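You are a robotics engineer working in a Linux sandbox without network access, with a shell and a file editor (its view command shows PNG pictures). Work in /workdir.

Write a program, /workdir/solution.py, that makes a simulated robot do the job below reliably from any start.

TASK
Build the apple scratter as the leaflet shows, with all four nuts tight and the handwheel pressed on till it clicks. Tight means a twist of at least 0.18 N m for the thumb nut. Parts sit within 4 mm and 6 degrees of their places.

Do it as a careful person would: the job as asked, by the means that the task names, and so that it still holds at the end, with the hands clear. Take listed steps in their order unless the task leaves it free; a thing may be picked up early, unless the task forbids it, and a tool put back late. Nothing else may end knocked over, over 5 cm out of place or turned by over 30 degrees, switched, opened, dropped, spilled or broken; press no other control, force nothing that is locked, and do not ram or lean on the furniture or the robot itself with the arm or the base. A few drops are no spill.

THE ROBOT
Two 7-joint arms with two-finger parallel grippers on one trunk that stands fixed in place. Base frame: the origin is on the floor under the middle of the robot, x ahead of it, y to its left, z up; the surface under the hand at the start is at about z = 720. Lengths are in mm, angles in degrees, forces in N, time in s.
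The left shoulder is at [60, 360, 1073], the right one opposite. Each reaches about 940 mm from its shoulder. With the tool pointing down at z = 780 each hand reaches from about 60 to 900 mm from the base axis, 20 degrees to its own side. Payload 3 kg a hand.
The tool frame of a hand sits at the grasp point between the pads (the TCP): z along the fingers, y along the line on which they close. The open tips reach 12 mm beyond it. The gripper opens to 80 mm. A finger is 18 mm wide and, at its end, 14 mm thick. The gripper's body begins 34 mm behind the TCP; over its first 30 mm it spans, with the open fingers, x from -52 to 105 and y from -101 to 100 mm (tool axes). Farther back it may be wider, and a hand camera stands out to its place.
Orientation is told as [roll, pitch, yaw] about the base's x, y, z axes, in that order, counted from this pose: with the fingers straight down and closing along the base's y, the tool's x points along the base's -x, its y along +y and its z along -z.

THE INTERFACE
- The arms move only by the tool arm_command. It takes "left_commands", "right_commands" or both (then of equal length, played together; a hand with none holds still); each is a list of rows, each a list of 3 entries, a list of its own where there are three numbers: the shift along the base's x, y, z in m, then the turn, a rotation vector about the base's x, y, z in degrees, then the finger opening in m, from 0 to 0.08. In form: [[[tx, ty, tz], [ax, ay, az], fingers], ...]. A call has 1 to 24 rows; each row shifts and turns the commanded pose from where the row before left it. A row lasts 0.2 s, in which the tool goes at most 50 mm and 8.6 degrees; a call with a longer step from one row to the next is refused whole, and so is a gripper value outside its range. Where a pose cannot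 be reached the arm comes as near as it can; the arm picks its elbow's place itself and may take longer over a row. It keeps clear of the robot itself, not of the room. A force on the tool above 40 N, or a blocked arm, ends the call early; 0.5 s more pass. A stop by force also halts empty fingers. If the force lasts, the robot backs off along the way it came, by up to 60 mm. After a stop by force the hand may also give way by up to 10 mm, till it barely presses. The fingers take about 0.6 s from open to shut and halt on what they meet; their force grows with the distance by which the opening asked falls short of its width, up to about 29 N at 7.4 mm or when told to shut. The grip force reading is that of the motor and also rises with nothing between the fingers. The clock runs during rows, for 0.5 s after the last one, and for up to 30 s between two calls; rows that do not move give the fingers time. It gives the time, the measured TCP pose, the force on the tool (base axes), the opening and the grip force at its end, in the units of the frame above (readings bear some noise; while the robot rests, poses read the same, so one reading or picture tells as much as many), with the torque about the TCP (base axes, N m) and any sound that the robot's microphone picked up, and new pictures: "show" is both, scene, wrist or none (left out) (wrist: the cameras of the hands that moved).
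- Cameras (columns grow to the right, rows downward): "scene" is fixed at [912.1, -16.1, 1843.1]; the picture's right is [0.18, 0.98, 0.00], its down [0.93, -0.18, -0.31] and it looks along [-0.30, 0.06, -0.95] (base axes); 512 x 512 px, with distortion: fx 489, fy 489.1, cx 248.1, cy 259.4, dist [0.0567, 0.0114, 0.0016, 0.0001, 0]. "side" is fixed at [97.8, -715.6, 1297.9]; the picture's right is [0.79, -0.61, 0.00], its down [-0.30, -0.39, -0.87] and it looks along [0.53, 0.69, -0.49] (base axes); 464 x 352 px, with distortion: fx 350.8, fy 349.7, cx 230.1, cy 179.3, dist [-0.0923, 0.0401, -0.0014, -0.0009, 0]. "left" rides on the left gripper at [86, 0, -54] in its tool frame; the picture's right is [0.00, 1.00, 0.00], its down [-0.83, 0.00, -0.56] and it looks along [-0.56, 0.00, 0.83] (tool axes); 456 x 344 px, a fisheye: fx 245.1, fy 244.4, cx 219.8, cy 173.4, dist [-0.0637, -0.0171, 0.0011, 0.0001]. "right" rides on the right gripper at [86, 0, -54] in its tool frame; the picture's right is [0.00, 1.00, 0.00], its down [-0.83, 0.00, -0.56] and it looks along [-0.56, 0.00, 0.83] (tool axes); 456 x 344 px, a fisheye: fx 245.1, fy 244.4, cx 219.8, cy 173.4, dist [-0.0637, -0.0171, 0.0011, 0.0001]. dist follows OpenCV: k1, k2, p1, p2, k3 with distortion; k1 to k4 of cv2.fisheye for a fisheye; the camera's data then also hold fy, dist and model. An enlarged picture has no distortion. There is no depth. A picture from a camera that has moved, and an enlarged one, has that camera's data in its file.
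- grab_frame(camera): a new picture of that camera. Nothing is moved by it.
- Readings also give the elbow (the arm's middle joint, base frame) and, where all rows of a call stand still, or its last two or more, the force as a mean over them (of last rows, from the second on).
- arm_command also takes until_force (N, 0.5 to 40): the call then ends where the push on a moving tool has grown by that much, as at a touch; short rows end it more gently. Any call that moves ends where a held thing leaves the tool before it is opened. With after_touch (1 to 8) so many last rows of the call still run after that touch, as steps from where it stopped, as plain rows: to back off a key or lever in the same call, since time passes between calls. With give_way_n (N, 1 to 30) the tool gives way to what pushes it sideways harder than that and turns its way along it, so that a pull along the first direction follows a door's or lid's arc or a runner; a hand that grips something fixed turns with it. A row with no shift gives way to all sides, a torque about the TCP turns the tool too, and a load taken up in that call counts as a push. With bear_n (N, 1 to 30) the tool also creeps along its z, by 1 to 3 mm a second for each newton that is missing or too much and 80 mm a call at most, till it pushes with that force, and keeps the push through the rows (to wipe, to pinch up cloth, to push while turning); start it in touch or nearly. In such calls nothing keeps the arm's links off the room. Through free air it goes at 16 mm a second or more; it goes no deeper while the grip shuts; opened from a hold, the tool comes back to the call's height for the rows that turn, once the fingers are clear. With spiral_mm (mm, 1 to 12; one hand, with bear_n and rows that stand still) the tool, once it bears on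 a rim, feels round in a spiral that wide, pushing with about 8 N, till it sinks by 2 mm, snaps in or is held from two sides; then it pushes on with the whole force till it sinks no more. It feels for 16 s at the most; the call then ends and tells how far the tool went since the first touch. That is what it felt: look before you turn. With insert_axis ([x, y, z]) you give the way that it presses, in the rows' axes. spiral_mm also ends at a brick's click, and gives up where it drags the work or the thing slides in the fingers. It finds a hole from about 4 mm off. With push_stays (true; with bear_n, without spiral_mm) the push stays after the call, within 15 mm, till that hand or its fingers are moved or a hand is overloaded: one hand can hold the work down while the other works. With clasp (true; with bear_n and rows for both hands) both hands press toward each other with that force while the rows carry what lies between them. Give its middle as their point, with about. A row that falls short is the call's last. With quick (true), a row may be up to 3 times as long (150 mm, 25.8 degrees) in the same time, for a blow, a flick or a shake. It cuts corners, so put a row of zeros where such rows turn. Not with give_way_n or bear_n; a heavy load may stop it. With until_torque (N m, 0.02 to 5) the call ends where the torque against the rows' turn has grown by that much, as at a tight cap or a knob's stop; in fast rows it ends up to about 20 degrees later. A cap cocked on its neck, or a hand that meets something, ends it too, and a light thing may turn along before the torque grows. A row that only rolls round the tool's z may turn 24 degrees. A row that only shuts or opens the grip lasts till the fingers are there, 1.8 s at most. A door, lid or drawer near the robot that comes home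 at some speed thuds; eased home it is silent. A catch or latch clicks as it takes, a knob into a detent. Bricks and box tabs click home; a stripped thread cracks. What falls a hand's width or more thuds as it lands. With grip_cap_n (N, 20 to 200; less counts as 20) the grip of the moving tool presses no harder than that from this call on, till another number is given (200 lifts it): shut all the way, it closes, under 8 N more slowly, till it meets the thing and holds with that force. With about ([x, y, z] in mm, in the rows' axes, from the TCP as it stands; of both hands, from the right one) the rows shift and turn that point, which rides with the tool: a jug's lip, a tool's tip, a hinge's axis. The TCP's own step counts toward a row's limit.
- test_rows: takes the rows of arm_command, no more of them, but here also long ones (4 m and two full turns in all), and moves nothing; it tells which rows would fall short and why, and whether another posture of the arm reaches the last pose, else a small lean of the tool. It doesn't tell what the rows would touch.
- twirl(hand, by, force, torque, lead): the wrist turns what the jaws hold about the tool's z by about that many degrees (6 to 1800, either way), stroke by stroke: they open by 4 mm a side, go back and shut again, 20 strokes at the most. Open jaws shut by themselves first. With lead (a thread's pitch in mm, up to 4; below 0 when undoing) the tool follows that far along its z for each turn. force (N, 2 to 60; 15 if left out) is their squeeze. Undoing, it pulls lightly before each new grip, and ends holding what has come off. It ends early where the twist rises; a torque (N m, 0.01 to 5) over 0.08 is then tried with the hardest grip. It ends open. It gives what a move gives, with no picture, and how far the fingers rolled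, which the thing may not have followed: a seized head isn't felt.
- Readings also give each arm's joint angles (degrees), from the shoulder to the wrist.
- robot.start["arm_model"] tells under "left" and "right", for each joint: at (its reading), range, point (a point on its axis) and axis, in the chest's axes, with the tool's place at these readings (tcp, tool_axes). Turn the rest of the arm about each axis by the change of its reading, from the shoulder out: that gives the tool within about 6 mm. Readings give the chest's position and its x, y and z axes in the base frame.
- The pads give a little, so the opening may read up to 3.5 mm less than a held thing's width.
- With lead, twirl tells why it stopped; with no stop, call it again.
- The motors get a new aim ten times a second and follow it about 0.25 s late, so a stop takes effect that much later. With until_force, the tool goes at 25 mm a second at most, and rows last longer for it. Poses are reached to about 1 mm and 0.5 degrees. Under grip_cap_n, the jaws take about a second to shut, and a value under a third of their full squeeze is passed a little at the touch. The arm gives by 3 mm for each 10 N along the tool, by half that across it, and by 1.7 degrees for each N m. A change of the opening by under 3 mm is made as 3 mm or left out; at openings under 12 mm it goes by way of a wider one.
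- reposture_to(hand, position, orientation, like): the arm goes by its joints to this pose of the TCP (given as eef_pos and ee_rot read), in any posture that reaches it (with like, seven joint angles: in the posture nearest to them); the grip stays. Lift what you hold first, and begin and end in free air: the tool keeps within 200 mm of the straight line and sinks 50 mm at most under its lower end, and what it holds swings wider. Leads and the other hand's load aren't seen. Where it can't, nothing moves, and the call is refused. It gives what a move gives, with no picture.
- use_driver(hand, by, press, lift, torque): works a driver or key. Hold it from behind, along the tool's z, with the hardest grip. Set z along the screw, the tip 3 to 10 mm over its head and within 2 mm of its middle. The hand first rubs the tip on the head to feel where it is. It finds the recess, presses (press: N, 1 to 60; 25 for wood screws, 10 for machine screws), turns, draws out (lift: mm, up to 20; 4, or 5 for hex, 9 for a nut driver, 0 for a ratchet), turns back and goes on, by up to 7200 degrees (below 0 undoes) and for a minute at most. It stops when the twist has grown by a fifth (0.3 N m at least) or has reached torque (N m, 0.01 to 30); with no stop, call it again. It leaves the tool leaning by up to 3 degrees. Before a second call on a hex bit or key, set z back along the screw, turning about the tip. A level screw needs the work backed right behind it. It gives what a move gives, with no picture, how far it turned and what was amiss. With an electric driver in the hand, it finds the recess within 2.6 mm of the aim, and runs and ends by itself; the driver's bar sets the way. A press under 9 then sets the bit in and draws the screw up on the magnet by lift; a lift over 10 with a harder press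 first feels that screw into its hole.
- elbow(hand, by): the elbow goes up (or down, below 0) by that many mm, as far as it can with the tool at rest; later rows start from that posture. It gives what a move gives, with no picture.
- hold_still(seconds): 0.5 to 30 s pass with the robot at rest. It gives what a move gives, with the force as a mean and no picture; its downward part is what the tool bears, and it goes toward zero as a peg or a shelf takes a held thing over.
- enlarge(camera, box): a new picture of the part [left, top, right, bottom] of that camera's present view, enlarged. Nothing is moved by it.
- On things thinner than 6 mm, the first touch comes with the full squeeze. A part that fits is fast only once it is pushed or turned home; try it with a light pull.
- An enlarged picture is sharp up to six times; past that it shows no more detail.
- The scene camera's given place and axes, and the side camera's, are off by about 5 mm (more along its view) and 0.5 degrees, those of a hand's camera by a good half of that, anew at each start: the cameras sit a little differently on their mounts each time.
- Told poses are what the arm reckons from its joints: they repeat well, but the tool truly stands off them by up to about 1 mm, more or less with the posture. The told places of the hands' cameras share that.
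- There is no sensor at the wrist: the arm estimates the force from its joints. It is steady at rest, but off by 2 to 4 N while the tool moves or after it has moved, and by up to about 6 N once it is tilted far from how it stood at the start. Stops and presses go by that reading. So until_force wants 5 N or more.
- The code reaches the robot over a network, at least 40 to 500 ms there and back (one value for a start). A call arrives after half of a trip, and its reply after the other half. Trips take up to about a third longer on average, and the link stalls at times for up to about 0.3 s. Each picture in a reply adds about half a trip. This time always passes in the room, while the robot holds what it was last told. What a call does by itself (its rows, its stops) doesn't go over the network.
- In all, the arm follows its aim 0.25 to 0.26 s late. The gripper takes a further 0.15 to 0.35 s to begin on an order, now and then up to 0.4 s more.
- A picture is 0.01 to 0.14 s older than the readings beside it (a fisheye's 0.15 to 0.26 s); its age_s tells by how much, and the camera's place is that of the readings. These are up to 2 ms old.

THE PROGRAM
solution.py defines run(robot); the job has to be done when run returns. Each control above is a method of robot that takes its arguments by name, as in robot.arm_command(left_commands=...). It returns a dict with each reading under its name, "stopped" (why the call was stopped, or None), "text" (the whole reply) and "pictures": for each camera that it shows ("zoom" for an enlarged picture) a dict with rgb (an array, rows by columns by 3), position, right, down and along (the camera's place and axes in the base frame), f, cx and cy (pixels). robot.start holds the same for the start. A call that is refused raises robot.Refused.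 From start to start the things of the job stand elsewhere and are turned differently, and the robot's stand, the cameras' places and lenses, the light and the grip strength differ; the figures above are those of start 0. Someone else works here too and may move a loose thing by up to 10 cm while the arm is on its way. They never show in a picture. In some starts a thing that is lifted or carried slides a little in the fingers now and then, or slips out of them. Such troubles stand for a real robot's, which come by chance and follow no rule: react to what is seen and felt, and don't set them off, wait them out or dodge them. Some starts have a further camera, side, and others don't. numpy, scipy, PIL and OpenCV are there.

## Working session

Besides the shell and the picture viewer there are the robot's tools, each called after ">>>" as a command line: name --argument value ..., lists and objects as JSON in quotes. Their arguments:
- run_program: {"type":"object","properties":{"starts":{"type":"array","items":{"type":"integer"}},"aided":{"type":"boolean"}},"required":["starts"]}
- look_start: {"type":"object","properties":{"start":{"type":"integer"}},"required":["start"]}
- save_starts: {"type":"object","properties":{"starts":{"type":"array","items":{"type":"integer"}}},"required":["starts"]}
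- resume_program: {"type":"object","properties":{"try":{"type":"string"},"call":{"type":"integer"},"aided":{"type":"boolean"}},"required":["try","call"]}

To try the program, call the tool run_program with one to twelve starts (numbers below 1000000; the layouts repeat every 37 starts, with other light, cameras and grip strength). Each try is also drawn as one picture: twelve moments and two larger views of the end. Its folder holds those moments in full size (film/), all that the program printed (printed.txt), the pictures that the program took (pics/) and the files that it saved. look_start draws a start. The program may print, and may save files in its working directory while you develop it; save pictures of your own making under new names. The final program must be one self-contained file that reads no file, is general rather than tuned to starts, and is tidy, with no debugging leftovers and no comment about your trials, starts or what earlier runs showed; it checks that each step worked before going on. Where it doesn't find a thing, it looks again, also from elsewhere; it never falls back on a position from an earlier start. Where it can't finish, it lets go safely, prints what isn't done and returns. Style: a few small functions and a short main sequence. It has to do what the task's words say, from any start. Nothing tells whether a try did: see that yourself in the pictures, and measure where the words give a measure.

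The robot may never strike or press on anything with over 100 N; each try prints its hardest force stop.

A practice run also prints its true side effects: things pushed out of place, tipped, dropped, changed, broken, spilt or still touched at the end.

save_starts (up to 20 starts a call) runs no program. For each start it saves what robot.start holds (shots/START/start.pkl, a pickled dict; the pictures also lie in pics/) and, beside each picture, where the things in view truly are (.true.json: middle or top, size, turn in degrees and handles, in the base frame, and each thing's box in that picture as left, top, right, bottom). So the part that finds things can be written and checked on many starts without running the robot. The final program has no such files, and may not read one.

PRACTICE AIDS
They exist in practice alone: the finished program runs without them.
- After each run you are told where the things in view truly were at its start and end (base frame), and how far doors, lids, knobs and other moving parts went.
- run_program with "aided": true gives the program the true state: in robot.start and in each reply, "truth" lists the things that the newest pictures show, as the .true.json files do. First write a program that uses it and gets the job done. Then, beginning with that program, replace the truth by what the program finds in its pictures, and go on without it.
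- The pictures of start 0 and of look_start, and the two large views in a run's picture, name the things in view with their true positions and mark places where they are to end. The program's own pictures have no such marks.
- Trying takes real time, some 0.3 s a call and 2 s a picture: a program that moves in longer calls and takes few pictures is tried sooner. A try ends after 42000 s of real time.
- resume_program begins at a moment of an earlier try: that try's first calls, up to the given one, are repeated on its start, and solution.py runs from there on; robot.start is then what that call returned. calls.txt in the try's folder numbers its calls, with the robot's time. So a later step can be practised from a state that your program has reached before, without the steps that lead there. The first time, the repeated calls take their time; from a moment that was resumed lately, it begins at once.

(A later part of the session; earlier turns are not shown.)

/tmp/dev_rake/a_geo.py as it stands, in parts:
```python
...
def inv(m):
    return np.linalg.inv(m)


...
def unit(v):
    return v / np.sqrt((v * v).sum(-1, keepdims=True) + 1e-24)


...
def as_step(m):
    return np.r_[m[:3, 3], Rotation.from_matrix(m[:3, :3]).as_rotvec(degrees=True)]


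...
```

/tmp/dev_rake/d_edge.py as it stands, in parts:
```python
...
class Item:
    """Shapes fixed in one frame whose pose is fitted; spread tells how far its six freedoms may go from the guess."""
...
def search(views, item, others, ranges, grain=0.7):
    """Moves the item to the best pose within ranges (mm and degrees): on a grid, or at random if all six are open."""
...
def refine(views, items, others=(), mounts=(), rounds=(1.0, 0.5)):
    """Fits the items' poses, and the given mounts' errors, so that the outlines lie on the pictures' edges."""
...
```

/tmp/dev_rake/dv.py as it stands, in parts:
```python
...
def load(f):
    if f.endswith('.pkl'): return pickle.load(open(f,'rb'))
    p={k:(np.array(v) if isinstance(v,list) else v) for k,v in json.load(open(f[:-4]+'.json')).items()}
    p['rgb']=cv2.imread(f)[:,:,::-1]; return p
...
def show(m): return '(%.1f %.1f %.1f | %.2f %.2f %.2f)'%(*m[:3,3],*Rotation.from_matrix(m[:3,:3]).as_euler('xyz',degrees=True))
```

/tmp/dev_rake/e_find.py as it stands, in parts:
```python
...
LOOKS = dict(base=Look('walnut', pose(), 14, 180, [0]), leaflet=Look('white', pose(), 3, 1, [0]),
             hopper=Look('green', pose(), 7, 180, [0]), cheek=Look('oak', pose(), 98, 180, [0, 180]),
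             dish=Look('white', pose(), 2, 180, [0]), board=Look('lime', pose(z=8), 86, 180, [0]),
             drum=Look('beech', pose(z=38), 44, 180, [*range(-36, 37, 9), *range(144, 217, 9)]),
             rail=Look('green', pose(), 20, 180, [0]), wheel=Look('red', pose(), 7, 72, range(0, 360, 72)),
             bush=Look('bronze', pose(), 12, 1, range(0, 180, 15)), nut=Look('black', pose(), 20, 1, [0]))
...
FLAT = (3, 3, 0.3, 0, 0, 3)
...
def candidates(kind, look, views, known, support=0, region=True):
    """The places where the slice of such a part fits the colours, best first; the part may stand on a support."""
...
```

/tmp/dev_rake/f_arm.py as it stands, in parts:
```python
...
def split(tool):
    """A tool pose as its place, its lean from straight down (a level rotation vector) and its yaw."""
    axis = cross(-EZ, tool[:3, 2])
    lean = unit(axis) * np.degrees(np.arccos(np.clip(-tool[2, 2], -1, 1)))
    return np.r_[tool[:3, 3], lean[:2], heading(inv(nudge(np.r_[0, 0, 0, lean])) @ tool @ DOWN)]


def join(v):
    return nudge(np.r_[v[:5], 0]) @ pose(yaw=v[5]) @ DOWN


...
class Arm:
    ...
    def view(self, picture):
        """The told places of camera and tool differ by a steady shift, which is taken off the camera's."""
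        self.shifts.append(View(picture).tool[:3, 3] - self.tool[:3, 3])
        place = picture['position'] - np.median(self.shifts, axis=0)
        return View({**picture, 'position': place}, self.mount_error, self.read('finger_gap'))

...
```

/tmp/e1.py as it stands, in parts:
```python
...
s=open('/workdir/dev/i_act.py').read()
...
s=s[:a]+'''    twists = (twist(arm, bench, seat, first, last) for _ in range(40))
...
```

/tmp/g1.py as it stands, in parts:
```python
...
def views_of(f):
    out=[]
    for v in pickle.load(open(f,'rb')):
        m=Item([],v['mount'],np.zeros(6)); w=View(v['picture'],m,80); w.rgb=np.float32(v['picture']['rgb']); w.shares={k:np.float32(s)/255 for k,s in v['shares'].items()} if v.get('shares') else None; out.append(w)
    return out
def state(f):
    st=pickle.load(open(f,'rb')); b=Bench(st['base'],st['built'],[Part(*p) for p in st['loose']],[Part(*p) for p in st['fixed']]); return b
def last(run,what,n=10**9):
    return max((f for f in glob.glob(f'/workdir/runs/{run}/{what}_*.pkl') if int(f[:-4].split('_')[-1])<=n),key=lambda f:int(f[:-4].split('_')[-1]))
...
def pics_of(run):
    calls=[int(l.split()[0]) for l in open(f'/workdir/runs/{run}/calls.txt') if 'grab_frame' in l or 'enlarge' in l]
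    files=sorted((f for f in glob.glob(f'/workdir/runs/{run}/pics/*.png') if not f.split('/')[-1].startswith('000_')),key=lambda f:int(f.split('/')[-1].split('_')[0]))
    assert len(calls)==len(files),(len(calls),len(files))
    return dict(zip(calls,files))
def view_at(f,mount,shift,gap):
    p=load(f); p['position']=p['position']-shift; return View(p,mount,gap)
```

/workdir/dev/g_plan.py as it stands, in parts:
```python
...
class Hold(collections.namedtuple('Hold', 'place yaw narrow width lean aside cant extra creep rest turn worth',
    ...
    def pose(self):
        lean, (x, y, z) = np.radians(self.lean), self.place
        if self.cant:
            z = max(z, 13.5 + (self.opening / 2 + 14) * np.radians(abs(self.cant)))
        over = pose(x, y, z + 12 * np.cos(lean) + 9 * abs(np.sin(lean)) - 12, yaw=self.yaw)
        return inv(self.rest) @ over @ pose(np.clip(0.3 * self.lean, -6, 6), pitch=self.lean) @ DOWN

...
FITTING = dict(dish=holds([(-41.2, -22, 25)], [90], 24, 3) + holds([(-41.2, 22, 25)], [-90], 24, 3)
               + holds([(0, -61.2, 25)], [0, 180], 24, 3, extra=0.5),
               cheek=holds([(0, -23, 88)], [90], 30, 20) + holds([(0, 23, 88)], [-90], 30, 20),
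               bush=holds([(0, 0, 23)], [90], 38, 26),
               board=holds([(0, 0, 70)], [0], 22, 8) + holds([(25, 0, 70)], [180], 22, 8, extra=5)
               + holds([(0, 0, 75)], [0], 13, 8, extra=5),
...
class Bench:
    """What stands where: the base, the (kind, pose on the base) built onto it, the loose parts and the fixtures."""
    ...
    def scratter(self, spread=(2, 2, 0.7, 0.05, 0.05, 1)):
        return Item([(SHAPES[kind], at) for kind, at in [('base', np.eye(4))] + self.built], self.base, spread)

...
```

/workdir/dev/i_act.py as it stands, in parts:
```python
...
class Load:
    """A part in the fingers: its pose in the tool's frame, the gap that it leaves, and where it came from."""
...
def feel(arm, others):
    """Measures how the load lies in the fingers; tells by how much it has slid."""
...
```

View /tmp/v.png

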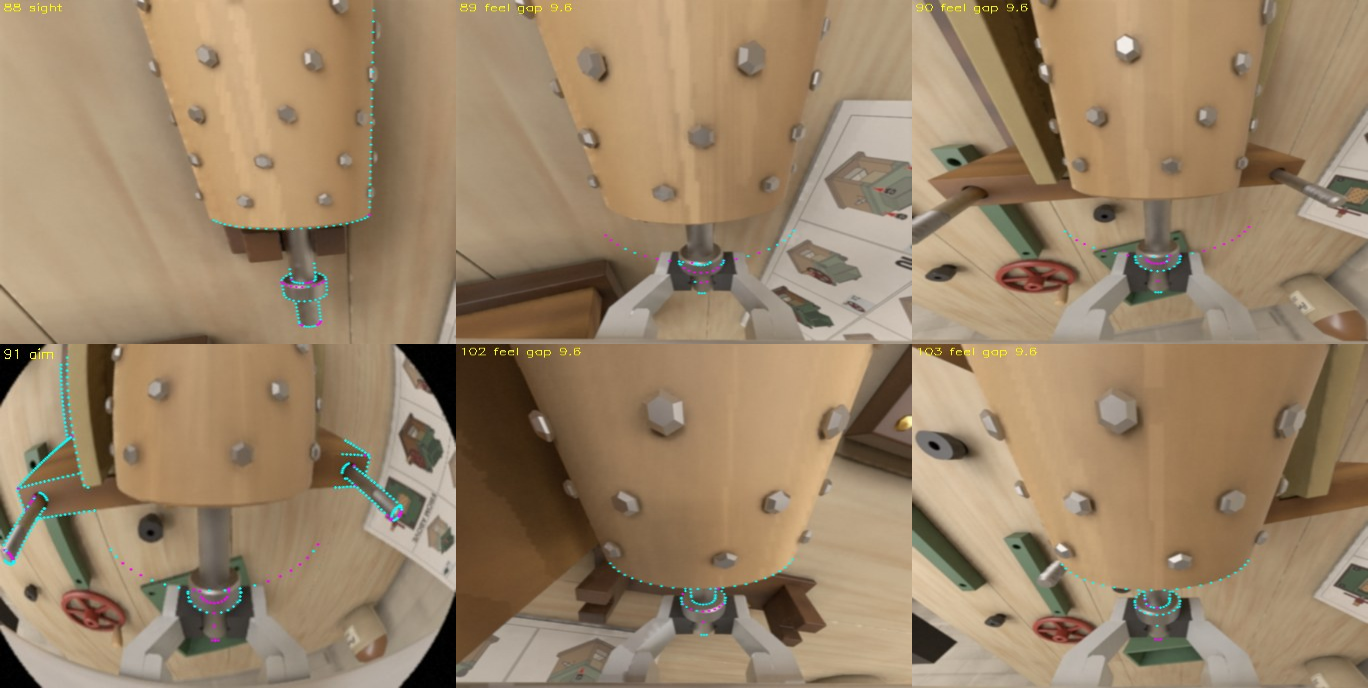

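```bash
cd /workdir; cat > /tmp/dr.py <<'E'
import glob,re,collections
allm=collections.defaultdict(list)
for f in sorted(glob.glob('/workdir/runs/0*_start*/log.txt')):
    run=f.split('/')[-2]
    if int(run[:3])<26: continue
    kind=None; ms=[]; head=''
    for l in open(f):
        m=re.search(r'\] (FIT|STAGE|DRAG|TIGHTEN) ?(\w*)',l)
        if m:
            if kind=='drum' and 'FIT' in head: 
                t=re.search(r'tool \(.*?\| (\S+) (\S+)',head)
                print(run,t.group(1),ms)
            kind=m.group(2); head=l; ms=[]
        m=re.search(r'feel gap \S+ \[(.*?)\] m=([\d.]+)/([\d.]+)',l)
        if m:
            st=[float(x) for x in m.group(1).split()]
            ms.append((float(m.group(2)),round(st[4]))); allm[kind].append((float(m.group(2)),run,l[:12]))
for k,v in allm.items():
    v.sort(); print(k,len(v),[(a,b,c) for a,b,c in v[:6]], 'p5',v[len(v)//20][0])
E
python3 /tmp/dr.py | cut -c1-330
```

```text
026_start76 -0.0 [(0.78, -3), (0.79, 0), (0.79, 0), (0.79, 0)]
026_start77 0.0 [(0.66, -2), (0.71, 0), (0.75, 0), (0.77, 0)]
026_start78 0.0 [(0.69, -1), (0.72, 0), (0.69, 0), (0.81, 0)]
026_start79 0.0 [(0.5, 1), (0.75, 0), (0.77, 0), (0.79, 0)]
026_start80 -10.0 [(0.69, -2), (0.71, 0), (0.71, 0), (0.8, 0)]
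026_start81 -20.0 [(0.79, -1), (0.77, 0), (0.77, 0), (0.78, 0)]
026_start82 -10.0 [(0.64, -1), (0.71, 0), (0.75, 0), (0.78, 0)]
026_start83 -20.0 [(0.78, -1), (0.82, 0), (0.84, 0), (0.82, 0)]
026_start84 -10.0 [(0.75, -1), (0.77, 0), (0.76, 0), (0.78, 0)]
026_start85 0.0 [(0.73, -2), (0.81, 0), (0.75, 0), (0.78, 1)]
026_start88 10.0 [(0.43, 2), (0.71, 0), (0.79, 0), (0.33, 1), (0.69, 0), (0.74, -3), (0.46, 0), (0.54, 2), (0.66, 0), (0.79, 0), (0.75, 0), (0.8, 0)]
027_start1 -10.0 [(0.74, -2)]
027_start1 -0.0 []
027_start1 -10.0 []
027_start1 -0.0 [(0.73, -1), (0.78, 0), (0.8, 0), (0.8, 0)]
027_start10 -10.0 [(0.76, -3), (0.79, 0), (0.76, 0), (0.77, 0)]
027_start12 10.0 [(0.63, 0), (0.72, 0), (0.72, 0), (0.78, 0)]
027_start14 10.0 [(0.66, 0)]
027_start14 20.0 []
027_start14 0.0 [(0.85, -5), (0.76, 0), (0.8, 0), (0.75, 0)]
027_start15 10.0 [(0.7, -3)]
027_start15 10.0 [(0.47, -11), (0.26, -19), (0.68, 1), (0.75, 0), (0.77, 0), (0.76, 0), (0.74, 1)]
027_start2 -0.0 [(0.67, -1)]
027_start2 20.0 [(0.75, -1), (0.71, 0), (0.78, 0), (0.72, 0)]
027_start22 10.0 [(0.71, -1), (0.54, -6), (0.74, 0), (0.77, 0)]
027_start9 -20.0 [(0.7, -2)]
027_start9 0.0 [(0.74, -1), (0.69, 0), (0.83, 0), (0.78, 0)]
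028_start11 -0.0 [(0.74, -3)]
028_start11 10.0 [(0.74, -3), (0.78, 0), (0.8, 0), (0.78, 0)]
028_start13 -20.0 [(0.74, -2)]
028_start13 0.0 [(0.87, -1), (0.81, 0), (0.84, 0), (0.76, 0)]
028_start20 -10.0 [(0.7, -2)]
028_start20 -20.0 [(0.83, -2), (0.67, 0), (0.79, 0), (0.79, 0)]
028_start26 -0.0 [(0.65, -4), (0.74, 0), (0.75, 0), (0.79, 1)]
028_start5 -0.0 [(0.65, 0), (0.74, 0), (0.75, 0), (0.78, 0)]
028_start7 -20.0 [(0.77, 0), (0.74, 0), (0.77, 0), (0.68, -5)]
029_start100 0.0 [(0.84, -1), (0.8, 0), (0.77, 0), (0.82, 0)]
029_start101 0.0 [(0.63, -2), (0.74, -1), (0.73, 0), (0.81, 0)]
029_start102 -10.0 [(0.71, -1), (0.77, -4), (0.78, 0), (0.82, 0)]
029_start103 -10.0 [(0.7, -1), (0.81, 0), (0.75, 0), (0.77, 0)]
029_start104 -10.0 [(0.77, -1), (0.79, 0), (0.84, 0), (0.76, 1)]
029_start105 -10.0 [(0.76, -1), (0.78, 0), (0.78, 0), (0.79, 0)]
029_start106 -0.0 [(0.59, -3), (0.76, 0), (0.76, 0), (0.79, 1)]
029_start107 0.0 [(0.84, -1), (0.78, 0), (0.76, 0), (0.78, 0)]
029_start108 -10.0 [(0.72, -1), (0.75, 0), (0.74, 0), (0.8, 1)]
029_start110 -10.0 [(0.61, -7), (0.7, 0), (0.76, 0), (0.64, 7), (0.67, -4), (0.74, -1), (0.74, 0), (0.72, 0), (0.74, 0), (0.75, 0)]
029_start111 -10.0 [(0.72, -1), (0.79, 0), (0.79, 0), (0.8, 1)]
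030_start112 -10.0 [(0.74, -1), (0.72, -2), (0.76, 0), (0.81, 0)]
030_start113 -0.0 [(0.58, -10), (0.57, 0), (0.72, 7), (0.73, 0), (0.76, 0), (0.77, 0), (0.72, 0)]
030_start114 0.0 [(0.72, -3), (0.8, 0), (0.77, 0), (0.79, 0)]
030_start115 -0.0 [(0.77, -3), (0.79, 0), (0.75, 0), (0.83, 0)]
030_start116 -0.0 [(0.74, -3), (0.79, 0), (0.81, 0), (0.81, 0)]
030_start117 -10.0 [(0.74, -1), (0.79, -2), (0.79, -1), (0.82, 1)]
030_start118 -20.0 [(0.79, -1), (0.71, -2), (0.74, 0), (0.75, 0)]
030_start120 -20.0 [(0.73, -1), (0.75, 0), (0.76, 0), (0.79, 0)]
030_start121 -10.0 [(0.74, -1), (0.79, 0), (0.79, 0), (0.74, 0)]
030_start122 -0.0 [(0.58, -7), (0.79, 0), (0.78, 0), (0.78, 0)]
030_start123 10.0 [(0.67, -2), (0.78, 0), (0.77, 0), (0.81, 0)]
035_start202 -0.0 [(0.52, -8)]
035_start202 -20.0 [(0.67, -6), (0.7, -1), (0.73, 0), (0.72, 0)]
035_start203 -10.0 [(0.73, -1)]
035_start203 20.0 [(0.72, -3), (0.78, -1), (0.77, 0), (0.82, 0)]
035_start204 -10.0 [(0.73, -2)]
035_start204 -10.0 [(0.62, -3), (0.76, 0), (0.75, 0), (0.83, 0)]
035_start205 -10.0 [(0.7, 0), (0.73, 0), (0.79, 0), (0.75, 0)]
035_start207 -10.0 [(0.62, -1)]
035_start207 -20.0 [(0.75, -1), (0.76, 0), (0.73, 0), (0.73, 0)]
049_start136 10.0 [(0.73, -1), (0.8, 0), (0.81, 0), (0.84, 0)]
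049_start137 20.0 [(0.48, 2), (0.53, -1)]
049_start137 0.0 [(0.74, -1), (0.74, -1), (0.76, 0)]
049_start137 0.0 [(0.76, -1), (0.72, -1), (0.78, 0)]
049_start137 -0.0 [(0.72, -1), (0.68, -1), (0.69, 0), (0.75, 0)]
049_start138 -0.0 [(0.73, -4), (0.73, 0), (0.75, 0), (0.82, 0)]
049_start139 -10.0 [(0.7, -2), (0.77, 0), (0.74, 0), (0.81, 0)]
049_start140 -10.0 [(0.7, -3), (0.75, 0), (0.79, 0), (0.78, 0)]
049_start141 -10.0 [(0.63, -1), (0.73, 0), (0.73, 0), (0.76, 0)]
049_start142 -10.0 [(0.66, -2), (0.76, -1), (0.73, 0), (0.74, 0)]
049_start143 -0.0 [(0.66, -2), (0.74, -1), (0.74, 0), (0.76, 0)]
049_start144 -0.0 [(0.81, -2), (0.79, 0), (0.73, 0), (0.79, 0)]
049_start145 -10.0 [(0.67, -3), (0.7, 0), (0.68, 0), (0.79, 0)]
049_start146 -10.0 [(0.78, -2), (0.78, 0), (0.78, 0), (0.83, 0)]
049_start147 -10.0 [(0.75, -2), (0.79, 0), (0.78, 0), (0.83, 0)]
nut 1269 [(0.48, '028_start8', '[92 187s]   '), (0.49, '030_start112', '[1142 2787s]'), (0.5, '028_start5', '[166 316s]  '), (0.5, '035_start208', '[224 544s]  '), (0.51, '028_start5', '[1556 2998s]'), (0.52, '026_start82', '[92 179s]   ')] p5 0.72
rail 1356 [(0.65, '028_start6', '[213 560s]  '), (0.72, '028_start6', '[220 584s]  '), (0.8, '027_start26', '[71 156s]   '), (0.83, '026_start82', '[598 1102s] '), (0.84, '049_start143', '[603 1291s] '), (0.85, '028_start20', '[1016 2059s]')] p5 0.89
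dish 358 [(0.69, '028_start6', '[240 631s]  '), (0.7, '028_start6', '[291 738s]  '), (0.71, '029_start100', '[359 798s]  '), (0.71, '035_start211', '[258 631s]  '), (0.73, '029_start104', '[228 533s]  '), (0.73, '035_start207', '[185 435s]  ')] p5 0.76
cheek 780 [(0.29, '028_start6', '[384 942s]  '), (0.3, '028_start6', '[381 937s]  '), (0.34, '028_start18', '[1566 3663s]'), (0.35, '028_start18', '[1582 3691s]'), (0.36, '028_start0', '[423 913s]  '), (0.37, '028_start18', '[1568 3665s]')] p5 0.8
bush 823 [(0.0, '026_start84', '[399 865s]  '), (0.0, '028_start13', '[1053 2067s]'), (0.0, '028_start13', '[1173 2285s]'), (0.0, '028_start13', '[843 1680s] '), (0.0, '028_start13', '[976 1936s] '), (0.44, '026_start76', '[102 202s]  ')] p5 0.84
board 1298 [(0.37, '035_start208', '[996 2342s] '), (0.41, '035_start208', '[999 2347s] '), (0.61, '049_start142', '[428 925s]  '), (0.66, '035_start209', '[1954 3822s]'), (0.71, '035_start209', '[1958 3829s]'), (0.73, '027_start12', '[558 1109s] ')] p5 0.85
drum 335 [(0.24, '028_start20', '[882 1808s] '), (0.26, '027_start15', '[979 1844s] '), (0.33, '026_start88', '[647 1488s] '), (0.43, '026_start88', '[622 1433s] '), (0.46, '026_start88', '[666 1526s] '), (0.47, '027_start15', '[975 1835s] ')] p5 0.6
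hopper 393 [(0.28, '028_start5', '[1289 2414s]'), (0.29, '028_start5', '[1286 2411s]'), (0.53, '049_start147', '[540 1250s] '), (0.54, '029_start100', '[907 1806s] '), (0.54, '029_start100', '[944 1871s] '), (0.54, '029_start100', '[946 1873s] ')] p5 0.56
wheel 345 [(0.3, '026_start78', '[1079 2619s]'), (0.3, '026_start78', '[1086 2639s]'), (0.4, '026_start83', '[88 180s]   '), (0.6, '030_start123', '[156 356s]  '), (0.61, '030_start123', '[161 370s]  '), (0.62, '027_start14', '[232 459s]  ')] p5 0.68
```

```bash
cd /workdir; ls runs/049_start137/pics | head -8; ls runs/049_start137/pics | wc -l; sed -n 525,546p runs/049_start137/calls.txt | cut -c1-150; cat /tmp/g1.py; cat /tmp/p6.py | head -30; cat runs/049_start137/pics/$(ls runs/049_start137/pics | grep json | sed -n 60p)
```

```text
000_left.json
000_left.png
000_right.json
000_right.png
000_scene.json
000_scene.png
000_side.json
000_side.png
1050
525 1075.0 s arm_command
526 1076.5 s arm_command
527 1078.3 s arm_command
528 1079.9 s arm_command
529 1082.0 s arm_command
530 1082.1 s enlarge
531 1087.7 s arm_command
532 1089.5 s arm_command
533 1091.2 s arm_command
534 1091.3 s enlarge
535 1093.8 s arm_command
536 1095.9 s arm_command
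537 1098.1 s arm_command
538 1100.3 s arm_command
539 1100.4 s grab_frame
540 1103.0 s arm_command
541 1105.2 s arm_command
542 1107.4 s arm_command
543 1109.6 s arm_command
544 1113.7 s arm_command
545 1118.6 s arm_command
546 1120.2 s arm_command
exec(open('/workdir/dev/dv.py').read()); exec(open('/workdir/dev/xtruth.py').read())
def views_of(f):
    out=[]
    for v in pickle.load(open(f,'rb')):
        m=Item([],v['mount'],np.zeros(6)); w=View(v['picture'],m,80); w.rgb=np.float32(v['picture']['rgb']); w.shares={k:np.float32(s)/255 for k,s in v['shares'].items()} if v.get('shares') else None; out.append(w)
    return out
def state(f):
    st=pickle.load(open(f,'rb')); b=Bench(st['base'],st['built'],[Part(*p) for p in st['loose']],[Part(*p) for p in st['fixed']]); return b
def last(run,what,n=10**9):
    return max((f for f in glob.glob(f'/workdir/runs/{run}/{what}_*.pkl') if int(f[:-4].split('_')[-1])<=n),key=lambda f:int(f[:-4].split('_')[-1]))
if sys.argv[0].endswith('g1.py'):
  for run,kind in (('022_start57','dish'),('022_start37','wheel'),('022_start40','nut')):
    b=state(last(run,'state')); v=views_of(last(run,'views'))
    if kind=='nut': print([p.pose[:2,3].round() for p in b.loose if p.kind=='nut']); b.loose=[p for p in b.loose if p.kind!='nut' or p.pose[0,3]<750]
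    else: b.loose=[p for p in b.loose if p.kind!=kind]
    t=time.time(); G=guesses(b,kind,v); print(run,kind,len(v),f'{time.time()-t:.0f}s',' '.join(f'{g.score:.2f}({g.place[0,3]:.0f},{g.place[1,3]:.0f},{g.place[2,3]-TABLE:.0f},{tilt(g.look.rest):.0f})' for g in G[:8]))
    if G:
        near=[g for g in G if np.linalg.norm(g.place[:2,3]-G[0].place[:2,3])<15+.6*SHAPES[kind].size]; t=time.time()
        vv=sorted(v,key=lambda w:-trust(w,G[0].place[None,:3,3])[0])[:4]
        r=best_fit(b,kind,near,vv); print('   ',show(r.where),show(inv(b.base)@r.where),'%.2f/%.2f'%(r.match,r.seen),f'{time.time()-t:.0f}s')
def pics_of(run):
    calls=[int(l.split()[0]) for l in open(f'/workdir/runs/{run}/calls.txt') if 'grab_frame' in l or 'enlarge' in l]
    files=sorted((f for f in glob.glob(f'/workdir/runs/{run}/pics/*.png') if not f.split('/')[-1].startswith('000_')),key=lambda f:int(f.split('/')[-1].split('_')[0]))
    assert len(calls)==len(files),(len(calls),len(files))
    return dict(zip(calls,files))
def view_at(f,mount,shift,gap):
    p=load(f); p['position']=p['position']-shift; return View(p,mount,gap)
exec(open('/workdir/dev/dv.py').read()); exec(open('/workdir/dev/xtruth.py').read())
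arms=fake_arms()
def desc(m):
    h=m.hold
    if 0: return f'RAKE {m.sweep[0].kind}({m.sweep[0].pose[0,3]:.0f},{m.sweep[0].pose[1,3]:.0f}){m.arm.name[0]} {m.score:.1f} l{h.lean} by {m.sweep[2][:2].round()} tool {show(m.sweep[1]@h.pose@DOWN)}'
    if h is None: return f'DRAG {m.part.kind}({m.part.pose[0,3]:.0f},{m.part.pose[1,3]:.0f}){m.arm.name[0]} {m.score:.1f} by {(m.goal-m.part.pose)[:2,3].round()} tool {show(m.tool@DOWN)}'
    return f'{m.part.kind}({m.part.pose[0,3]:.0f},{m.part.pose[1,3]:.0f}){m.arm.name[0]} {m.score:.1f}'+''.join(f' {k}{v:.0f}' for k,v in (('l',h.lean),('o',h.aside),('c',h.cant),('t',h.turn)) if v)+(' spoke' if h.width==7.4 else '')
def plan(b,moves=None):
    t=time.time(); line=''; n=0; worst=0
    try:
      while len(b.built)<16 and n<30:
        t1=time.time(); m=next_move(arms,b); n+=1; worst=max(worst,time.time()-t1)
        b.loose.remove(m.part)
        if moves is not None: moves.append((m._replace(arm=m.arm.name),b.copy()))
        if 0: p,_,sh=m.sweep; b.loose.remove(p); b.loose.append(Part(p.kind,pose(*sh)@p.pose))
        if m.seat is None:
            b.loose.append(Part(m.part.kind,settled(m.part.shape,m.goal))); line+=f' @{len(b.built)}[{desc(m)}]' if m.score<5 or len(b.built) or m.hold is None else f' {m.part.kind[0]}'
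        else:
            b.built.append((m.part.kind,m.seat))
            if m.score<2: line+=f' FIT[{desc(m)}]'
    except Trouble as e: line+=f' TROUBLE {e}'
    return line+f' {time.time()-t:.0f}s/{worst:.0f}'
if __name__=='__main__' and sys.argv[0].endswith('p6.py'):
  for i in map(int,sys.argv[1:]):
    moves=[]; print(i,plan(bench_of(i),moves),flush=True)
    pickle.dump([(m.arm,m.part.kind,m.part.pose,m.hold and tuple(m.hold),m.tool,m.goal,m.seat,b.base,b.built,[(p.kind,p.pose) for p in b.loose],[(p.kind,p.pose) for p in b.fixed]) for m,b in moves],open(f'/tmp/moves{i}.pkl','wb'))
{"position": [737.6, -60.1, 999.8], "right": [-0.9777, -0.2099, -0.0006], "down": [-0.1742, 0.8097, 0.5604], "along": [-0.1171, 0.548, -0.8282], "f": 245.1, "cx": 219.8, "cy": 173.4, "fy": 244.4, "dist": [-0.0637, -0.0171, 0.0011, 0.0001], "model": "fisheye", "age_s": 0.185}
```

```bash
cd /workdir; cat dev/a_geo.py | sed -n 1,82p; cat dev/c_parts.py | sed -n 60,137p
```

```text
"""Builds the apple scratter of the leaflet. Lengths are in mm, angles in degrees, poses are 4 x 4 matrices."""
import collections
import contextlib
import functools
import itertools

import cv2
import numpy as np
from scipy.ndimage import grey_closing, maximum_filter1d
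from scipy.spatial import ConvexHull, cKDTree
from scipy.spatial.transform import Rotation

TABLE = 720.0
HANDS = ('left', 'right')
EX, EY, EZ = np.eye(3)


class Trouble(Exception):
    """A step did not work."""


# ---------------------------------------------------------------- poses

def pose(x=0, y=0, z=0, roll=0, pitch=0, yaw=0):
    m = np.eye(4)
    m[:3, :3] = Rotation.from_euler('xyz', [roll, pitch, yaw], degrees=True).as_matrix()
    m[:3, 3] = x, y, z
    return m


def inv(m):
    return np.linalg.inv(m)


def carry(m, points):
    return np.asarray(points, float) @ m[:3, :3].T + m[:3, 3]


def unit(v):
    return v / np.sqrt((v * v).sum(-1, keepdims=True) + 1e-24)


def cross(a, b):
    return np.array([a[1] * b[2] - a[2] * b[1], a[2] * b[0] - a[0] * b[2], a[0] * b[1] - a[1] * b[0]])


def angle(a, b, axis):
    """The turn about the axis from one direction to the other."""
    return np.degrees(np.arctan2(cross(a, b) @ axis, a @ b))


def nudge(step):
    """The pose that shifts by step[:3] and turns by the rotation vector step[3:]."""
    m = pose(*step[:3])
    m[:3, :3] = Rotation.from_rotvec(step[3:], degrees=True).as_matrix()
    return m


def as_step(m):
    return np.r_[m[:3, 3], Rotation.from_matrix(m[:3, :3]).as_rotvec(degrees=True)]


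def heading(m):
    return np.degrees(np.arctan2(m[1, 0], m[0, 0]))


def tilt(m):
    return np.degrees(np.arccos(np.clip(m[2, 2], -1, 1)))


def raised(m, height):
    return pose(z=height) @ m


def thinned(points, spacing=14):
    return points[np.unique((points / spacing).round(), axis=0, return_index=True)[1]]


DOWN = pose(pitch=180)
HALF_TURNS = [pose(), pose(yaw=180)]
ALL_ROUND = [pose(yaw=yaw) for yaw in range(0, 360, 15)]
MOUNT = pose(86.3, 0, -54.5, pitch=-34.23) @ pose(yaw=90)
        s.solid([(end * x, side * (y - wall), z) for end in (1, -1) for wall in (0, 5.2) for x, y, z in levels])
        s.solid([(side * (x - wall), end * (y - 5.2), z) for end in (1, -1) for wall in (0, 5.2) for x, y, z in levels])
    return s.done()


def nut_shape():
    s = Shape(0.3, 1.5).rod((0, 0, 0), (0, 0, 9), 9.4).rod((0, 0, 9), (0, 0, 22), 13.2)
    return s.holes([(0, 0)], 22, 4.2).done()


def wheel_shape():
    s = Shape(1.5, 2).rod((0, 0, 0), (0, 0, 26.8), 13).rod((49.5, 0, 30), (49.5, 0, 51), 8)
    s.rows.clear()
    s.turned([(13, 0), (13, 26.8), (11.8, 28), (5.4, 28), (5.4, 0)])
    s.turned([(55, 0), (58, 3), (58, 9), (55, 12), (48, 12), (48, 0), (55, 0)])
    for a in range(0, 360, 72):
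        s.solid(carry(pose(yaw=a), list(itertools.product((13, 47.5), (-3.7, 3.7), (2, 10)))))
    for a in range(0, 360, 24):
        s.solid([carry(pose(yaw=a + k), (r, 0, z)) for k in (0, 24) for r in (49.3, 55) for z in (0, 12)], edges=False)
    return s.done()


def leaflet_shape():
    """The leaning sheet and the room under it; the origin lies in the middle of its foot."""
    s = Shape(0.5, 8).box((0, 16), (-211, 211), (0, 4), edges=False)
    s.solid([(x, y, z) for y in (-211, 211) for x, z in ((0, 4), (160, 4), (160, 243))], edges=False)
    slope = unit(np.array([160.0, 0, 240]))
    face, (a, b) = np.cross(slope, EY), np.array([(0, -211, 4.5), (0, 211, 4.5)])
    s.marks.append(s.edge(s.along(a, b), EY, face, -slope, 0.5))
    s.marks += [s.edge(s.along(foot, foot + 270 * slope), slope, face, out, 0.5) for foot, out in ((a, -EY), (b, EY))]
    return s.done()


SHAPES = dict(base=base_shape(), dish=dish_shape(), cheek=cheek_shape(), bush=bush_shape(), board=board_shape(),
              drum=drum_shape(), rail=rail_shape(), hopper=hopper_shape(), nut=nut_shape(), wheel=wheel_shape(),
              leaflet=leaflet_shape(),
              rack=Shape().box((-70, 70), (-15, 15), (-8, 14)).done(),
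              cradle=Shape().box((-75, 75), (-31, 31), (-38, -28)).box((49, 69), (-22, 22), (-28, 7), 'x').done())


def lowered(shape, where):
    """The pose shifted so that the shape rests on the level zero, with its middle over the origin."""
    return pose(*-carry(where, shape.centre)[:2], -carry(where, shape.corners)[:, 2].min()) @ where


def lying(kind, *angles):
    return lowered(SHAPES[kind], pose(0, 0, 0, *angles))


def settled(shape, where):
    """The pose in which the shape comes to rest when it is let go tilted."""
    up = where[:3, np.argmax(np.abs(where[2, :3]) / np.ptp(shape.corners, axis=0))]
    up = up * np.sign(up[2])
    level = nudge(np.r_[0, 0, 0, unit(cross(up, EZ)) * np.degrees(np.arccos(min(1, up[2])))]) @ where
    return pose(*carry(where, shape.centre)[:2], carry(where, shape.corners)[:, 2].min()) @ lowered(shape, level)


def hand_shapes(grow):
    """A finger, from its pad outward, and the gripper's body with the camera; grown by so much all round."""
    finger = Shape().box((-9 - grow, 9 + grow), (-grow, 13.5 + grow), (-10, 12 + grow / 3), edges=False)
    finger.solid([(x, y, z) for x in (-11 - grow, 11 + grow)
                  for z, inner, outer in ((-10, 8, 14), (-26, 9, 25), (-36, 9, 25))
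                  for y in (inner - grow, outer + grow)], edges=False)
    body = Shape().solid([(side * (x + grow), y, z) for side in (1, -1) for y in (-101, 101)
                          for x, z in ((18, -34.5 + grow), (24, -60), (31, -135))], edges=False)
    if not grow:
        body.box((-55, 0), (-16, 16), (-135, -48), edges=False).box((0, 80), (-7, 7), (-135, -75), edges=False)
        body.box((73, 110), (-13, 13), (-135, -50), edges=False)
    return finger.done(), body.done()


HAND, HAND_OUTLINE = hand_shapes(0), hand_shapes(3)


@functools.lru_cache(64)
def gripper(gap, shapes=HAND):
    finger, body = shapes
    return [(finger, pose(y=gap / 2)), (finger, pose(y=-gap / 2, yaw=180)), (body, np.eye(4))]
```

```bash
cd /workdir; cat dev/dv.py; cat > /tmp/f1.py <<'E'
exec(open('/tmp/p6.py').read()); exec(open('/tmp/g1.py').read())
import re,warnings; warnings.simplefilter('ignore')
class FA:
    opening=0
    def __init__(s,view,load): s.v,s.load,s.tool=view,load,view.tool
    def look(s,p=None): return s.v
    def read(s,w): return s.load.gap
def first_feels(run,kind):
    out=[]; want=None
    for l in open(f'/workdir/runs/{run}/log.txt'):
        m=re.search(r'^\[(\d+) .*\] (FIT|STAGE) (\w+) (\w+)',l)
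        if m: want=(int(m.group(1)),m.group(4)) if m.group(3)==kind and m.group(2)=='FIT' else None; k=0
        m=re.search(r'^\[(\d+) .*feel gap (\S+) .*',l)
        if m and want and k<2: out.append((want,int(m.group(1)),float(m.group(2)),l.split('feel')[1].strip())); k+=1
    return out
def test(run,kind,only=None):
    P=pics_of(run)
    for (n0,hand),n,gap,txt in first_feels(run,kind):
        if only and n not in only: continue
        st=pickle.load(open(f'/workdir/runs/{run}/state_{n0}.pkl','rb')); i=int(hand=='right')
        v=view_at(P[n],Item([],st['mounts'][i],np.zeros(6)),np.median(st['shifts'][i],axis=0),gap)
        g0=inv(FITTING[kind][0].pose); a=FA(v,Load(kind,g0,gap,None)); t=time.time()
        try: r=feel(a,[])
        except Trouble as e: r=str(e)
        print(run,n,txt,'->',as_step(a.load.grip@inv(g0)).round(1),r if isinstance(r,str) else '', 'm=%.2f/%.2f'%(LAST[0].match,LAST[0].seen) if LAST else '','%.1fs'%(time.time()-t),flush=True)
        yield v,a
LAST=[]
E
cat > /tmp/f2.py <<'E'
exec(open('/tmp/f1.py').read())
for v,a in test('049_start137','drum',(530,534)):
    g0=inv(FITTING['drum'][0].pose)
    for turn in range(-32,9,4):
        item = Item([(a.load.shape, g0)], a.tool @ pose(pitch=turn), (2, 1, 2, 0.5, 3, 0.7))
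        search([v], item, [], np.array([5, 0, 4, 0, 5, 0]), 1); item.guess=item.pose
        refine([v], [item], [], rounds=(2, 1, 0.5))
        print('   ',turn,as_step(inv(a.tool)@item.pose).round(1),'%.2f/%.2f'%(item.match,item.seen))
E
python3 /tmp/f2.py
```

```text
import glob,pickle,json,sys,time,os
for _f in sorted(glob.glob('/workdir/dev/[a-w]_*.py')): exec(compile(open(_f).read(),_f,'exec'))
np.set_printoptions(suppress=True,precision=2,linewidth=200)
def load(f):
    if f.endswith('.pkl'): return pickle.load(open(f,'rb'))
    p={k:(np.array(v) if isinstance(v,list) else v) for k,v in json.load(open(f[:-4]+'.json')).items()}
    p['rgb']=cv2.imread(f)[:,:,::-1]; return p
def tile(ims,cols,out='/tmp/a.png'):
    H=max(i.shape[0] for i in ims);W=max(i.shape[1] for i in ims)
    o=np.zeros((H*((len(ims)+cols-1)//cols),W*cols,3),np.uint8)
    for k,i in enumerate(ims): o[k//cols*H:k//cols*H+i.shape[0],k%cols*W:k%cols*W+i.shape[1]]=i
    cv2.imwrite(out,o)
def draw(view,items,others=(),scale=1,label='',gamma=0.75):
    im=(255*(view.rgb[:,:,::-1]/255)**gamma).astype(np.uint8).copy()
    if scale!=1: im=cv2.resize(im,None,fx=scale,fy=scale,interpolation=cv2.INTER_CUBIC)
    for e in gather([view],items,others,2):
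        w=e.nearest(np.zeros(e.count),max(0.4,e.pixel))[1]
        for q,k in zip((view.project(e.points)+.5)*scale-.5,w):
            cv2.circle(im,(int(q[0]*16),int(q[1]*16)),14,(255,255,0) if k>.4 else (255,0,255),-1,cv2.LINE_AA,4)
    cv2.putText(im,label,(3,14),0,.45,(0,255,255))
    return im
def ortho(view,frame,half,size=540,grid=10,label='',gamma=0.7):
    s=size/(2*half); u=(np.arange(size)+.5)/s-half
    U,V=np.meshgrid(u,-u)
    im=view.sample(carry(frame,np.dstack([U,V,0*U])))[:,:,::-1]
    im=np.clip(255*(im/255.)**gamma,0,255).astype(np.uint8).copy()
    for g in np.arange(-(half//grid)*grid,half+1,grid):
        for g2 in np.arange(-(half//grid)*grid,half+1,grid):
            cv2.circle(im,(int((g+half)*s),int((g2+half)*s)),1,(255,255,0) if g and g2 else (255,0,255),-1)
        if g%(2*grid)==0:
            cv2.putText(im,'%d'%g,(int((g+half)*s)-8,size-3),0,.35,(0,255,255)); cv2.putText(im,'%d'%g,(0,int((half-g)*s)+3),0,.35,(0,255,255))
    cv2.putText(im,label,(30,14),0,.5,(0,0,255))
    return im
def show(m): return '(%.1f %.1f %.1f | %.2f %.2f %.2f)'%(*m[:3,3],*Rotation.from_matrix(m[:3,:3]).as_euler('xyz',degrees=True))
049_start137 530 gap 9.6 [-0.01  0.06 -0.01 -0.    1.8   0.06] m=0.48/0.10 -> [-2.  -0.2 -1.8  0.  -7.2 -0.5]   0.1s
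    -32 [ -4.9   0.1   1.7   0.1 -28.3  -0.4] 0.25/0.21
    -28 [ -4.    0.1   1.3   0.1 -29.4  -0.4] 0.26/0.21
    -24 [ -0.9   0.   -0.2   0.  -26.4  -0.1] 0.36/0.17
    -20 [ -3.7  -0.3  -3.9   0.  -18.2  -0.1] 0.39/0.20
    -16 [-5.7 -0.6  1.4  0.  -8.3 -0.3] 0.56/0.16
    -12 [-3.8 -0.3 -0.8  0.  -8.1 -0.6] 0.59/0.16
    -8 [-1.8 -0.1 -1.8  0.  -7.2 -0.5] 0.66/0.18
    -4 [ 3.6 -0.1 -4.   0.  -4.4 -0. ] 0.56/0.18
    0 [ 0.7 -0.2 -2.7  0.  -5.7 -0.2] 0.63/0.18
    4 [ 4.9 -0.1 -1.5 -0.   4.  -0. ] 0.47/0.12
    8 [ 1.7 -0.1 -3.1 -0.   4.9 -0.1] 0.45/0.06
049_start137 534 gap 9.6 [ 0.17 -0.17  0.48 -0.   -0.69 -0.03] m=0.53/0.11 -> [-0.7  0.   5.4 -0.   5.7 -0. ]   0.1s
    -32 [  4.6  -0.5  -2.    0.  -30.8  -0.2] 0.24/0.30
    -28 [ -4.4   0.5  -2.3  -0.1 -27.8   0.2] 0.44/0.14
    -24 [ -4.6   0.5  -2.1  -0.1 -27.7   0.2] 0.44/0.14
    -20 [ -1.4   0.1  -0.7   0.  -15.1  -0.3] 0.63/0.20
    -16 [  0.7   0.1  -1.5   0.  -13.   -0.1] 0.69/0.20
    -12 [  0.6   0.1  -1.5   0.  -13.2  -0.1] 0.69/0.20
    -8 [  0.6   0.1  -1.5   0.  -13.2  -0.1] 0.69/0.20
    -4 [ 4.9  0.2 -3.2 -0.  -9.5  0. ] 0.64/0.20
    0 [1.1 0.1 4.2 0.  5.8 0. ] 0.53/0.11
    4 [-3.2  0.2  0.1  0.   0.6  0.1] 0.52/0.11
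    8 [-3.2 -0.1 -0.8 -0.  12.4 -0.1] 0.54/0.01
```

```bash
cd /workdir; grep -H " survey \[" runs/0[234]*_start*/log.txt | sed -E 's/runs\/([^/]*)\/log.txt:\[([0-9]+) .*m=([0-9.]+)\/([0-9.]+).*/\3 \4 \1 \2/' | sort -n | awk '{printf "%s/%s %s:%s | ", $1,$2,$3,$4; if (NR%6==0) print ""; if (NR>=60) exit}'; echo;  grep -H " survey \[" runs/0[234]*_start*/log.txt | wc -l; ls runs/*/views_*.pkl | wc -l
cat > /tmp/sv.py <<'E'
exec(open('/tmp/p6.py').read()); exec(open('/tmp/g1.py').read())
import warnings; warnings.simplefilter('ignore')
for run,n in (('049_start137',571),('049_start137',797),('049_start137',1354),('049_start137',1391),('049_start137',198)):
    b=state(f'/workdir/runs/{run}/state_{n}.pkl'); v=views_of(f'/workdir/runs/{run}/views_{n}.pkl'); t=time.time()
    G=list(itertools.islice(candidates('base',LOOKS['base'],v,b.fixed),4))
    print(run,n,len(b.built),show(b.base),[('%.2f'%g.score,show(g.place)) for g in G],'%.1fs'%(time.time()-t))
E
python3 /tmp/sv.py
```

```text
0.23/0.86 049_start137:693 | 0.23/2.32 049_start137:571 | 0.24/1.53 049_start137:628 | 0.25/2.24 049_start137:659 | 0.27/1.48 049_start137:760 | 0.28/2.27 049_start137:726 | 
0.32/2.32 049_start137:797 | 0.33/0.92 049_start137:875 | 0.52/2.48 035_start211:416 | 0.53/4.06 035_start206:473 | 0.54/2.49 035_start211:952 | 0.54/2.50 035_start211:746 | 
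0.55/2.50 035_start211:1174 | 0.55/5.67 027_start10:232 | 0.56/1.27 022_start37:1000 | 0.56/2.13 022_start37:453 | 0.57/0.79 026_start85:961 | 0.57/1.04 022_start37:1246 | 
0.57/1.04 022_start37:1526 | 0.57/1.27 022_start37:1280 | 0.57/1.28 022_start37:1558 | 0.57/2.22 022_start37:1474 | 0.57/3.49 022_start37:1499 | 0.57/3.49 022_start37:1778 | 
0.57/3.50 022_start37:1219 | 0.57/3.53 035_start211:1242 | 0.57/3.53 035_start211:493 | 0.57/3.57 035_start211:903 | 0.57/3.60 035_start211:358 | 0.57/3.60 035_start211:693 | 
0.57/3.63 035_start211:1112 | 0.57/5.07 035_start211:625 | 0.58/1.46 035_start211:566 | 0.58/1.67 022_start37:1031 | 0.58/1.67 022_start37:1310 | 0.58/2.07 027_start10:578 | 
0.58/2.22 022_start37:1194 | 0.58/2.22 022_start37:1753 | 0.58/2.85 022_start37:1336 | 0.58/2.86 022_start37:1057 | 0.58/3.53 035_start211:1001 | 0.58/3.54 035_start211:798 | 
0.58/4.77 027_start10:151 | 0.59/0.88 035_start207:875 | 0.59/0.91 035_start207:1181 | 0.59/0.95 028_start5:1524 | 0.59/1.07 028_start5:1853 | 0.59/1.18 022_start37:1446 | 
0.59/1.19 022_start37:1166 | 0.59/1.68 022_start37:1589 | 0.59/1.72 027_start10:742 | 0.59/1.80 027_start10:1142 | 0.59/1.84 027_start10:803 | 0.59/2.17 035_start204:480 | 
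0.59/2.62 022_start37:1422 | 0.59/2.62 022_start37:1701 | 0.59/2.86 022_start37:1615 | 0.59/3.83 027_start10:869 | 0.59/4.09 035_start211:200 | 0.60/0.74 049_start137:1547 | 

927
723
049_start137 571 7 (685.2 -25.9 718.9 | 0.00 0.00 -89.52) [('0.24', '(656.0 174.0 720.0 | 0.00 0.00 12.89)'), ('0.22', '(641.0 282.0 720.0 | 0.00 0.00 0.00)'), ('0.22', '(644.0 243.0 720.0 | 0.00 0.00 116.02)'), ('0.22', '(677.0 264.0 720.0 | 0.00 0.00 92.82)')] 1.8s
049_start137 797 7 (704.2 23.9 719.8 | 0.00 0.00 -92.27) [('0.26', '(662.0 174.0 720.0 | 0.00 0.00 10.31)'), ('0.24', '(650.0 249.0 720.0 | 0.00 0.00 0.00)'), ('0.23', '(620.0 222.0 720.0 | 0.00 0.00 92.82)'), ('0.23', '(644.0 288.0 720.0 | 0.00 0.00 0.00)')] 2.0s
049_start137 1354 14 (720.0 26.3 719.8 | 0.00 0.00 -80.75) [('0.24', '(659.0 177.0 720.0 | 0.00 0.00 15.47)'), ('0.22', '(641.0 258.0 720.0 | 0.00 0.00 0.00)'), ('0.22', '(620.0 225.0 720.0 | 0.00 0.00 92.82)'), ('0.22', '(662.0 225.0 720.0 | 0.00 0.00 92.82)')] 1.8s
049_start137 1391 14 (720.3 25.8 719.7 | 0.00 0.00 -80.72) [('0.24', '(659.0 177.0 720.0 | 0.00 0.00 15.47)'), ('0.23', '(305.0 636.0 720.0 | 0.00 0.00 90.24)'), ('0.21', '(647.0 264.0 720.0 | 0.00 0.00 0.00)'), ('0.21', '(623.0 231.0 720.0 | 0.00 0.00 116.02)')] 1.7s
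049_start137 198 0 (683.6 -37.0 719.2 | 0.00 0.00 -90.59) [('0.81', '(683.0 -36.0 720.0 | 0.00 0.00 87.66)'), ('0.56', '(722.0 -39.0 720.0 | 0.00 0.00 87.66)'), ('0.53', '(644.0 -36.0 720.0 | 0.00 0.00 87.66)'), ('0.49', '(683.0 -75.0 720.0 | 0.00 0.00 87.66)')] 1.7s
```

```bash
cd /workdir; cat > /tmp/sv2.py <<'E'
exec(open('/tmp/p6.py').read()); exec(open('/tmp/g1.py').read())
import warnings; warnings.simplefilter('ignore')
def fit(b,v,start,stages):
    s=Bench(start,b.built).scratter(FLAT)
    for r,t,g in stages:
        search(v,s,[],np.array([r,r,0,0,0,t]),g)
    s.guess=s.pose
    refine(v,[s],rounds=(2,1)); return s
rng=np.random.default_rng(1)
cases=(('049_start137',571,pose(719.3,26,719.7,yaw=-78.4)),('049_start137',1354,None),('049_start137',198,None),('035_start211',416,None),('022_start37',1000,None))
for run,n,true in cases:
    f=last(run,'views',n+5); n=int(f[:-4].split('_')[-1])
    b=state(last(run,'state',n)); v=views_of(f); true=b.base if true is None else true
    starts=[true@pose(*(d*unit(rng.normal(size=2))),yaw=y*rng.choice([-1,1])) for d,y in ((20,5),(40,0),(40,12),(60,12),(60,20),(80,8),(80,25),(100,15))]
    for stages in ([(12,4,1.5)],[(48,16,4),(12,4,1.5)],[(80,24,5),(30,9,3),(12,4,1.5)]):
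        t=time.time(); R=[fit(b,v,s,stages) for s in starts]
        print(run,n,len(b.built),stages[0],' '.join('%.2f(%.0f)'%(r.match,np.abs(as_step(inv(true)@r.pose)).max()) for r in R),'%.1fs'%((time.time()-t)/8),flush=True)
E
python3 /tmp/sv2.py
```

```text
049_start137 571 7 (12, 4, 1.5) 0.41(6) 0.31(21) 0.32(15) 0.25(42) 0.32(63) 0.27(80) 0.22(86) 0.23(92) 0.8s
049_start137 571 7 (48, 16, 4) 0.62(2) 0.62(2) 0.62(2) 0.62(2) 0.36(73) 0.37(19) 0.26(51) 0.35(121) 1.6s
049_start137 571 7 (80, 24, 5) 0.62(2) 0.62(2) 0.62(2) 0.62(2) 0.62(2) 0.62(2) 0.62(2) 0.35(121) 2.8s
049_start137 1354 14 (12, 4, 1.5) 0.54(3) 0.33(25) 0.29(28) 0.23(37) 0.24(46) 0.22(82) 0.20(75) 0.22(73) 1.1s
049_start137 1354 14 (48, 16, 4) 0.62(0) 0.62(0) 0.62(0) 0.62(0) 0.62(0) 0.34(21) 0.33(10) 0.29(17) 2.1s
049_start137 1354 14 (80, 24, 5) 0.62(0) 0.62(0) 0.62(0) 0.62(0) 0.62(0) 0.62(0) 0.62(0) 0.62(0) 3.7s
049_start137 198 0 (12, 4, 1.5) 0.60(0) 0.35(27) 0.33(34) 0.22(42) 0.23(45) 0.20(82) 0.24(67) 0.32(98) 0.3s
049_start137 198 0 (48, 16, 4) 0.61(0) 0.61(0) 0.61(0) 0.61(0) 0.42(11) 0.32(28) 0.31(77) 0.35(138) 0.7s
049_start137 198 0 (80, 24, 5) 0.61(0) 0.61(0) 0.61(0) 0.61(0) 0.61(0) 0.61(0) 0.61(0) 0.37(124) 1.4s
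035_start211 416 2 (12, 4, 1.5) 0.40(8) 0.32(24) 0.30(28) 0.25(68) 0.29(47) 0.28(66) 0.27(74) 0.22(93) 0.3s
035_start211 416 2 (48, 16, 4) 0.52(0) 0.52(0) 0.52(0) 0.43(4) 0.52(0) 0.38(16) 0.35(9) 0.30(31) 0.7s
035_start211 416 2 (80, 24, 5) 0.52(0) 0.52(0) 0.52(0) 0.52(0) 0.52(0) 0.52(0) 0.52(0) 0.52(0) 1.5s
022_start37 1000 15 (12, 4, 1.5) 0.44(6) 0.27(20) 0.26(26) 0.24(34) 0.23(44) 0.25(73) 0.24(78) 0.26(92) 1.2s
022_start37 1000 15 (48, 16, 4) 0.56(1) 0.56(1) 0.56(1) 0.56(1) 0.56(1) 0.29(107) 0.25(31) 0.30(120) 2.2s
022_start37 1000 15 (80, 24, 5) 0.56(1) 0.56(1) 0.56(1) 0.56(1) 0.56(1) 0.56(1) 0.56(1) 0.30(120) 3.7s
```

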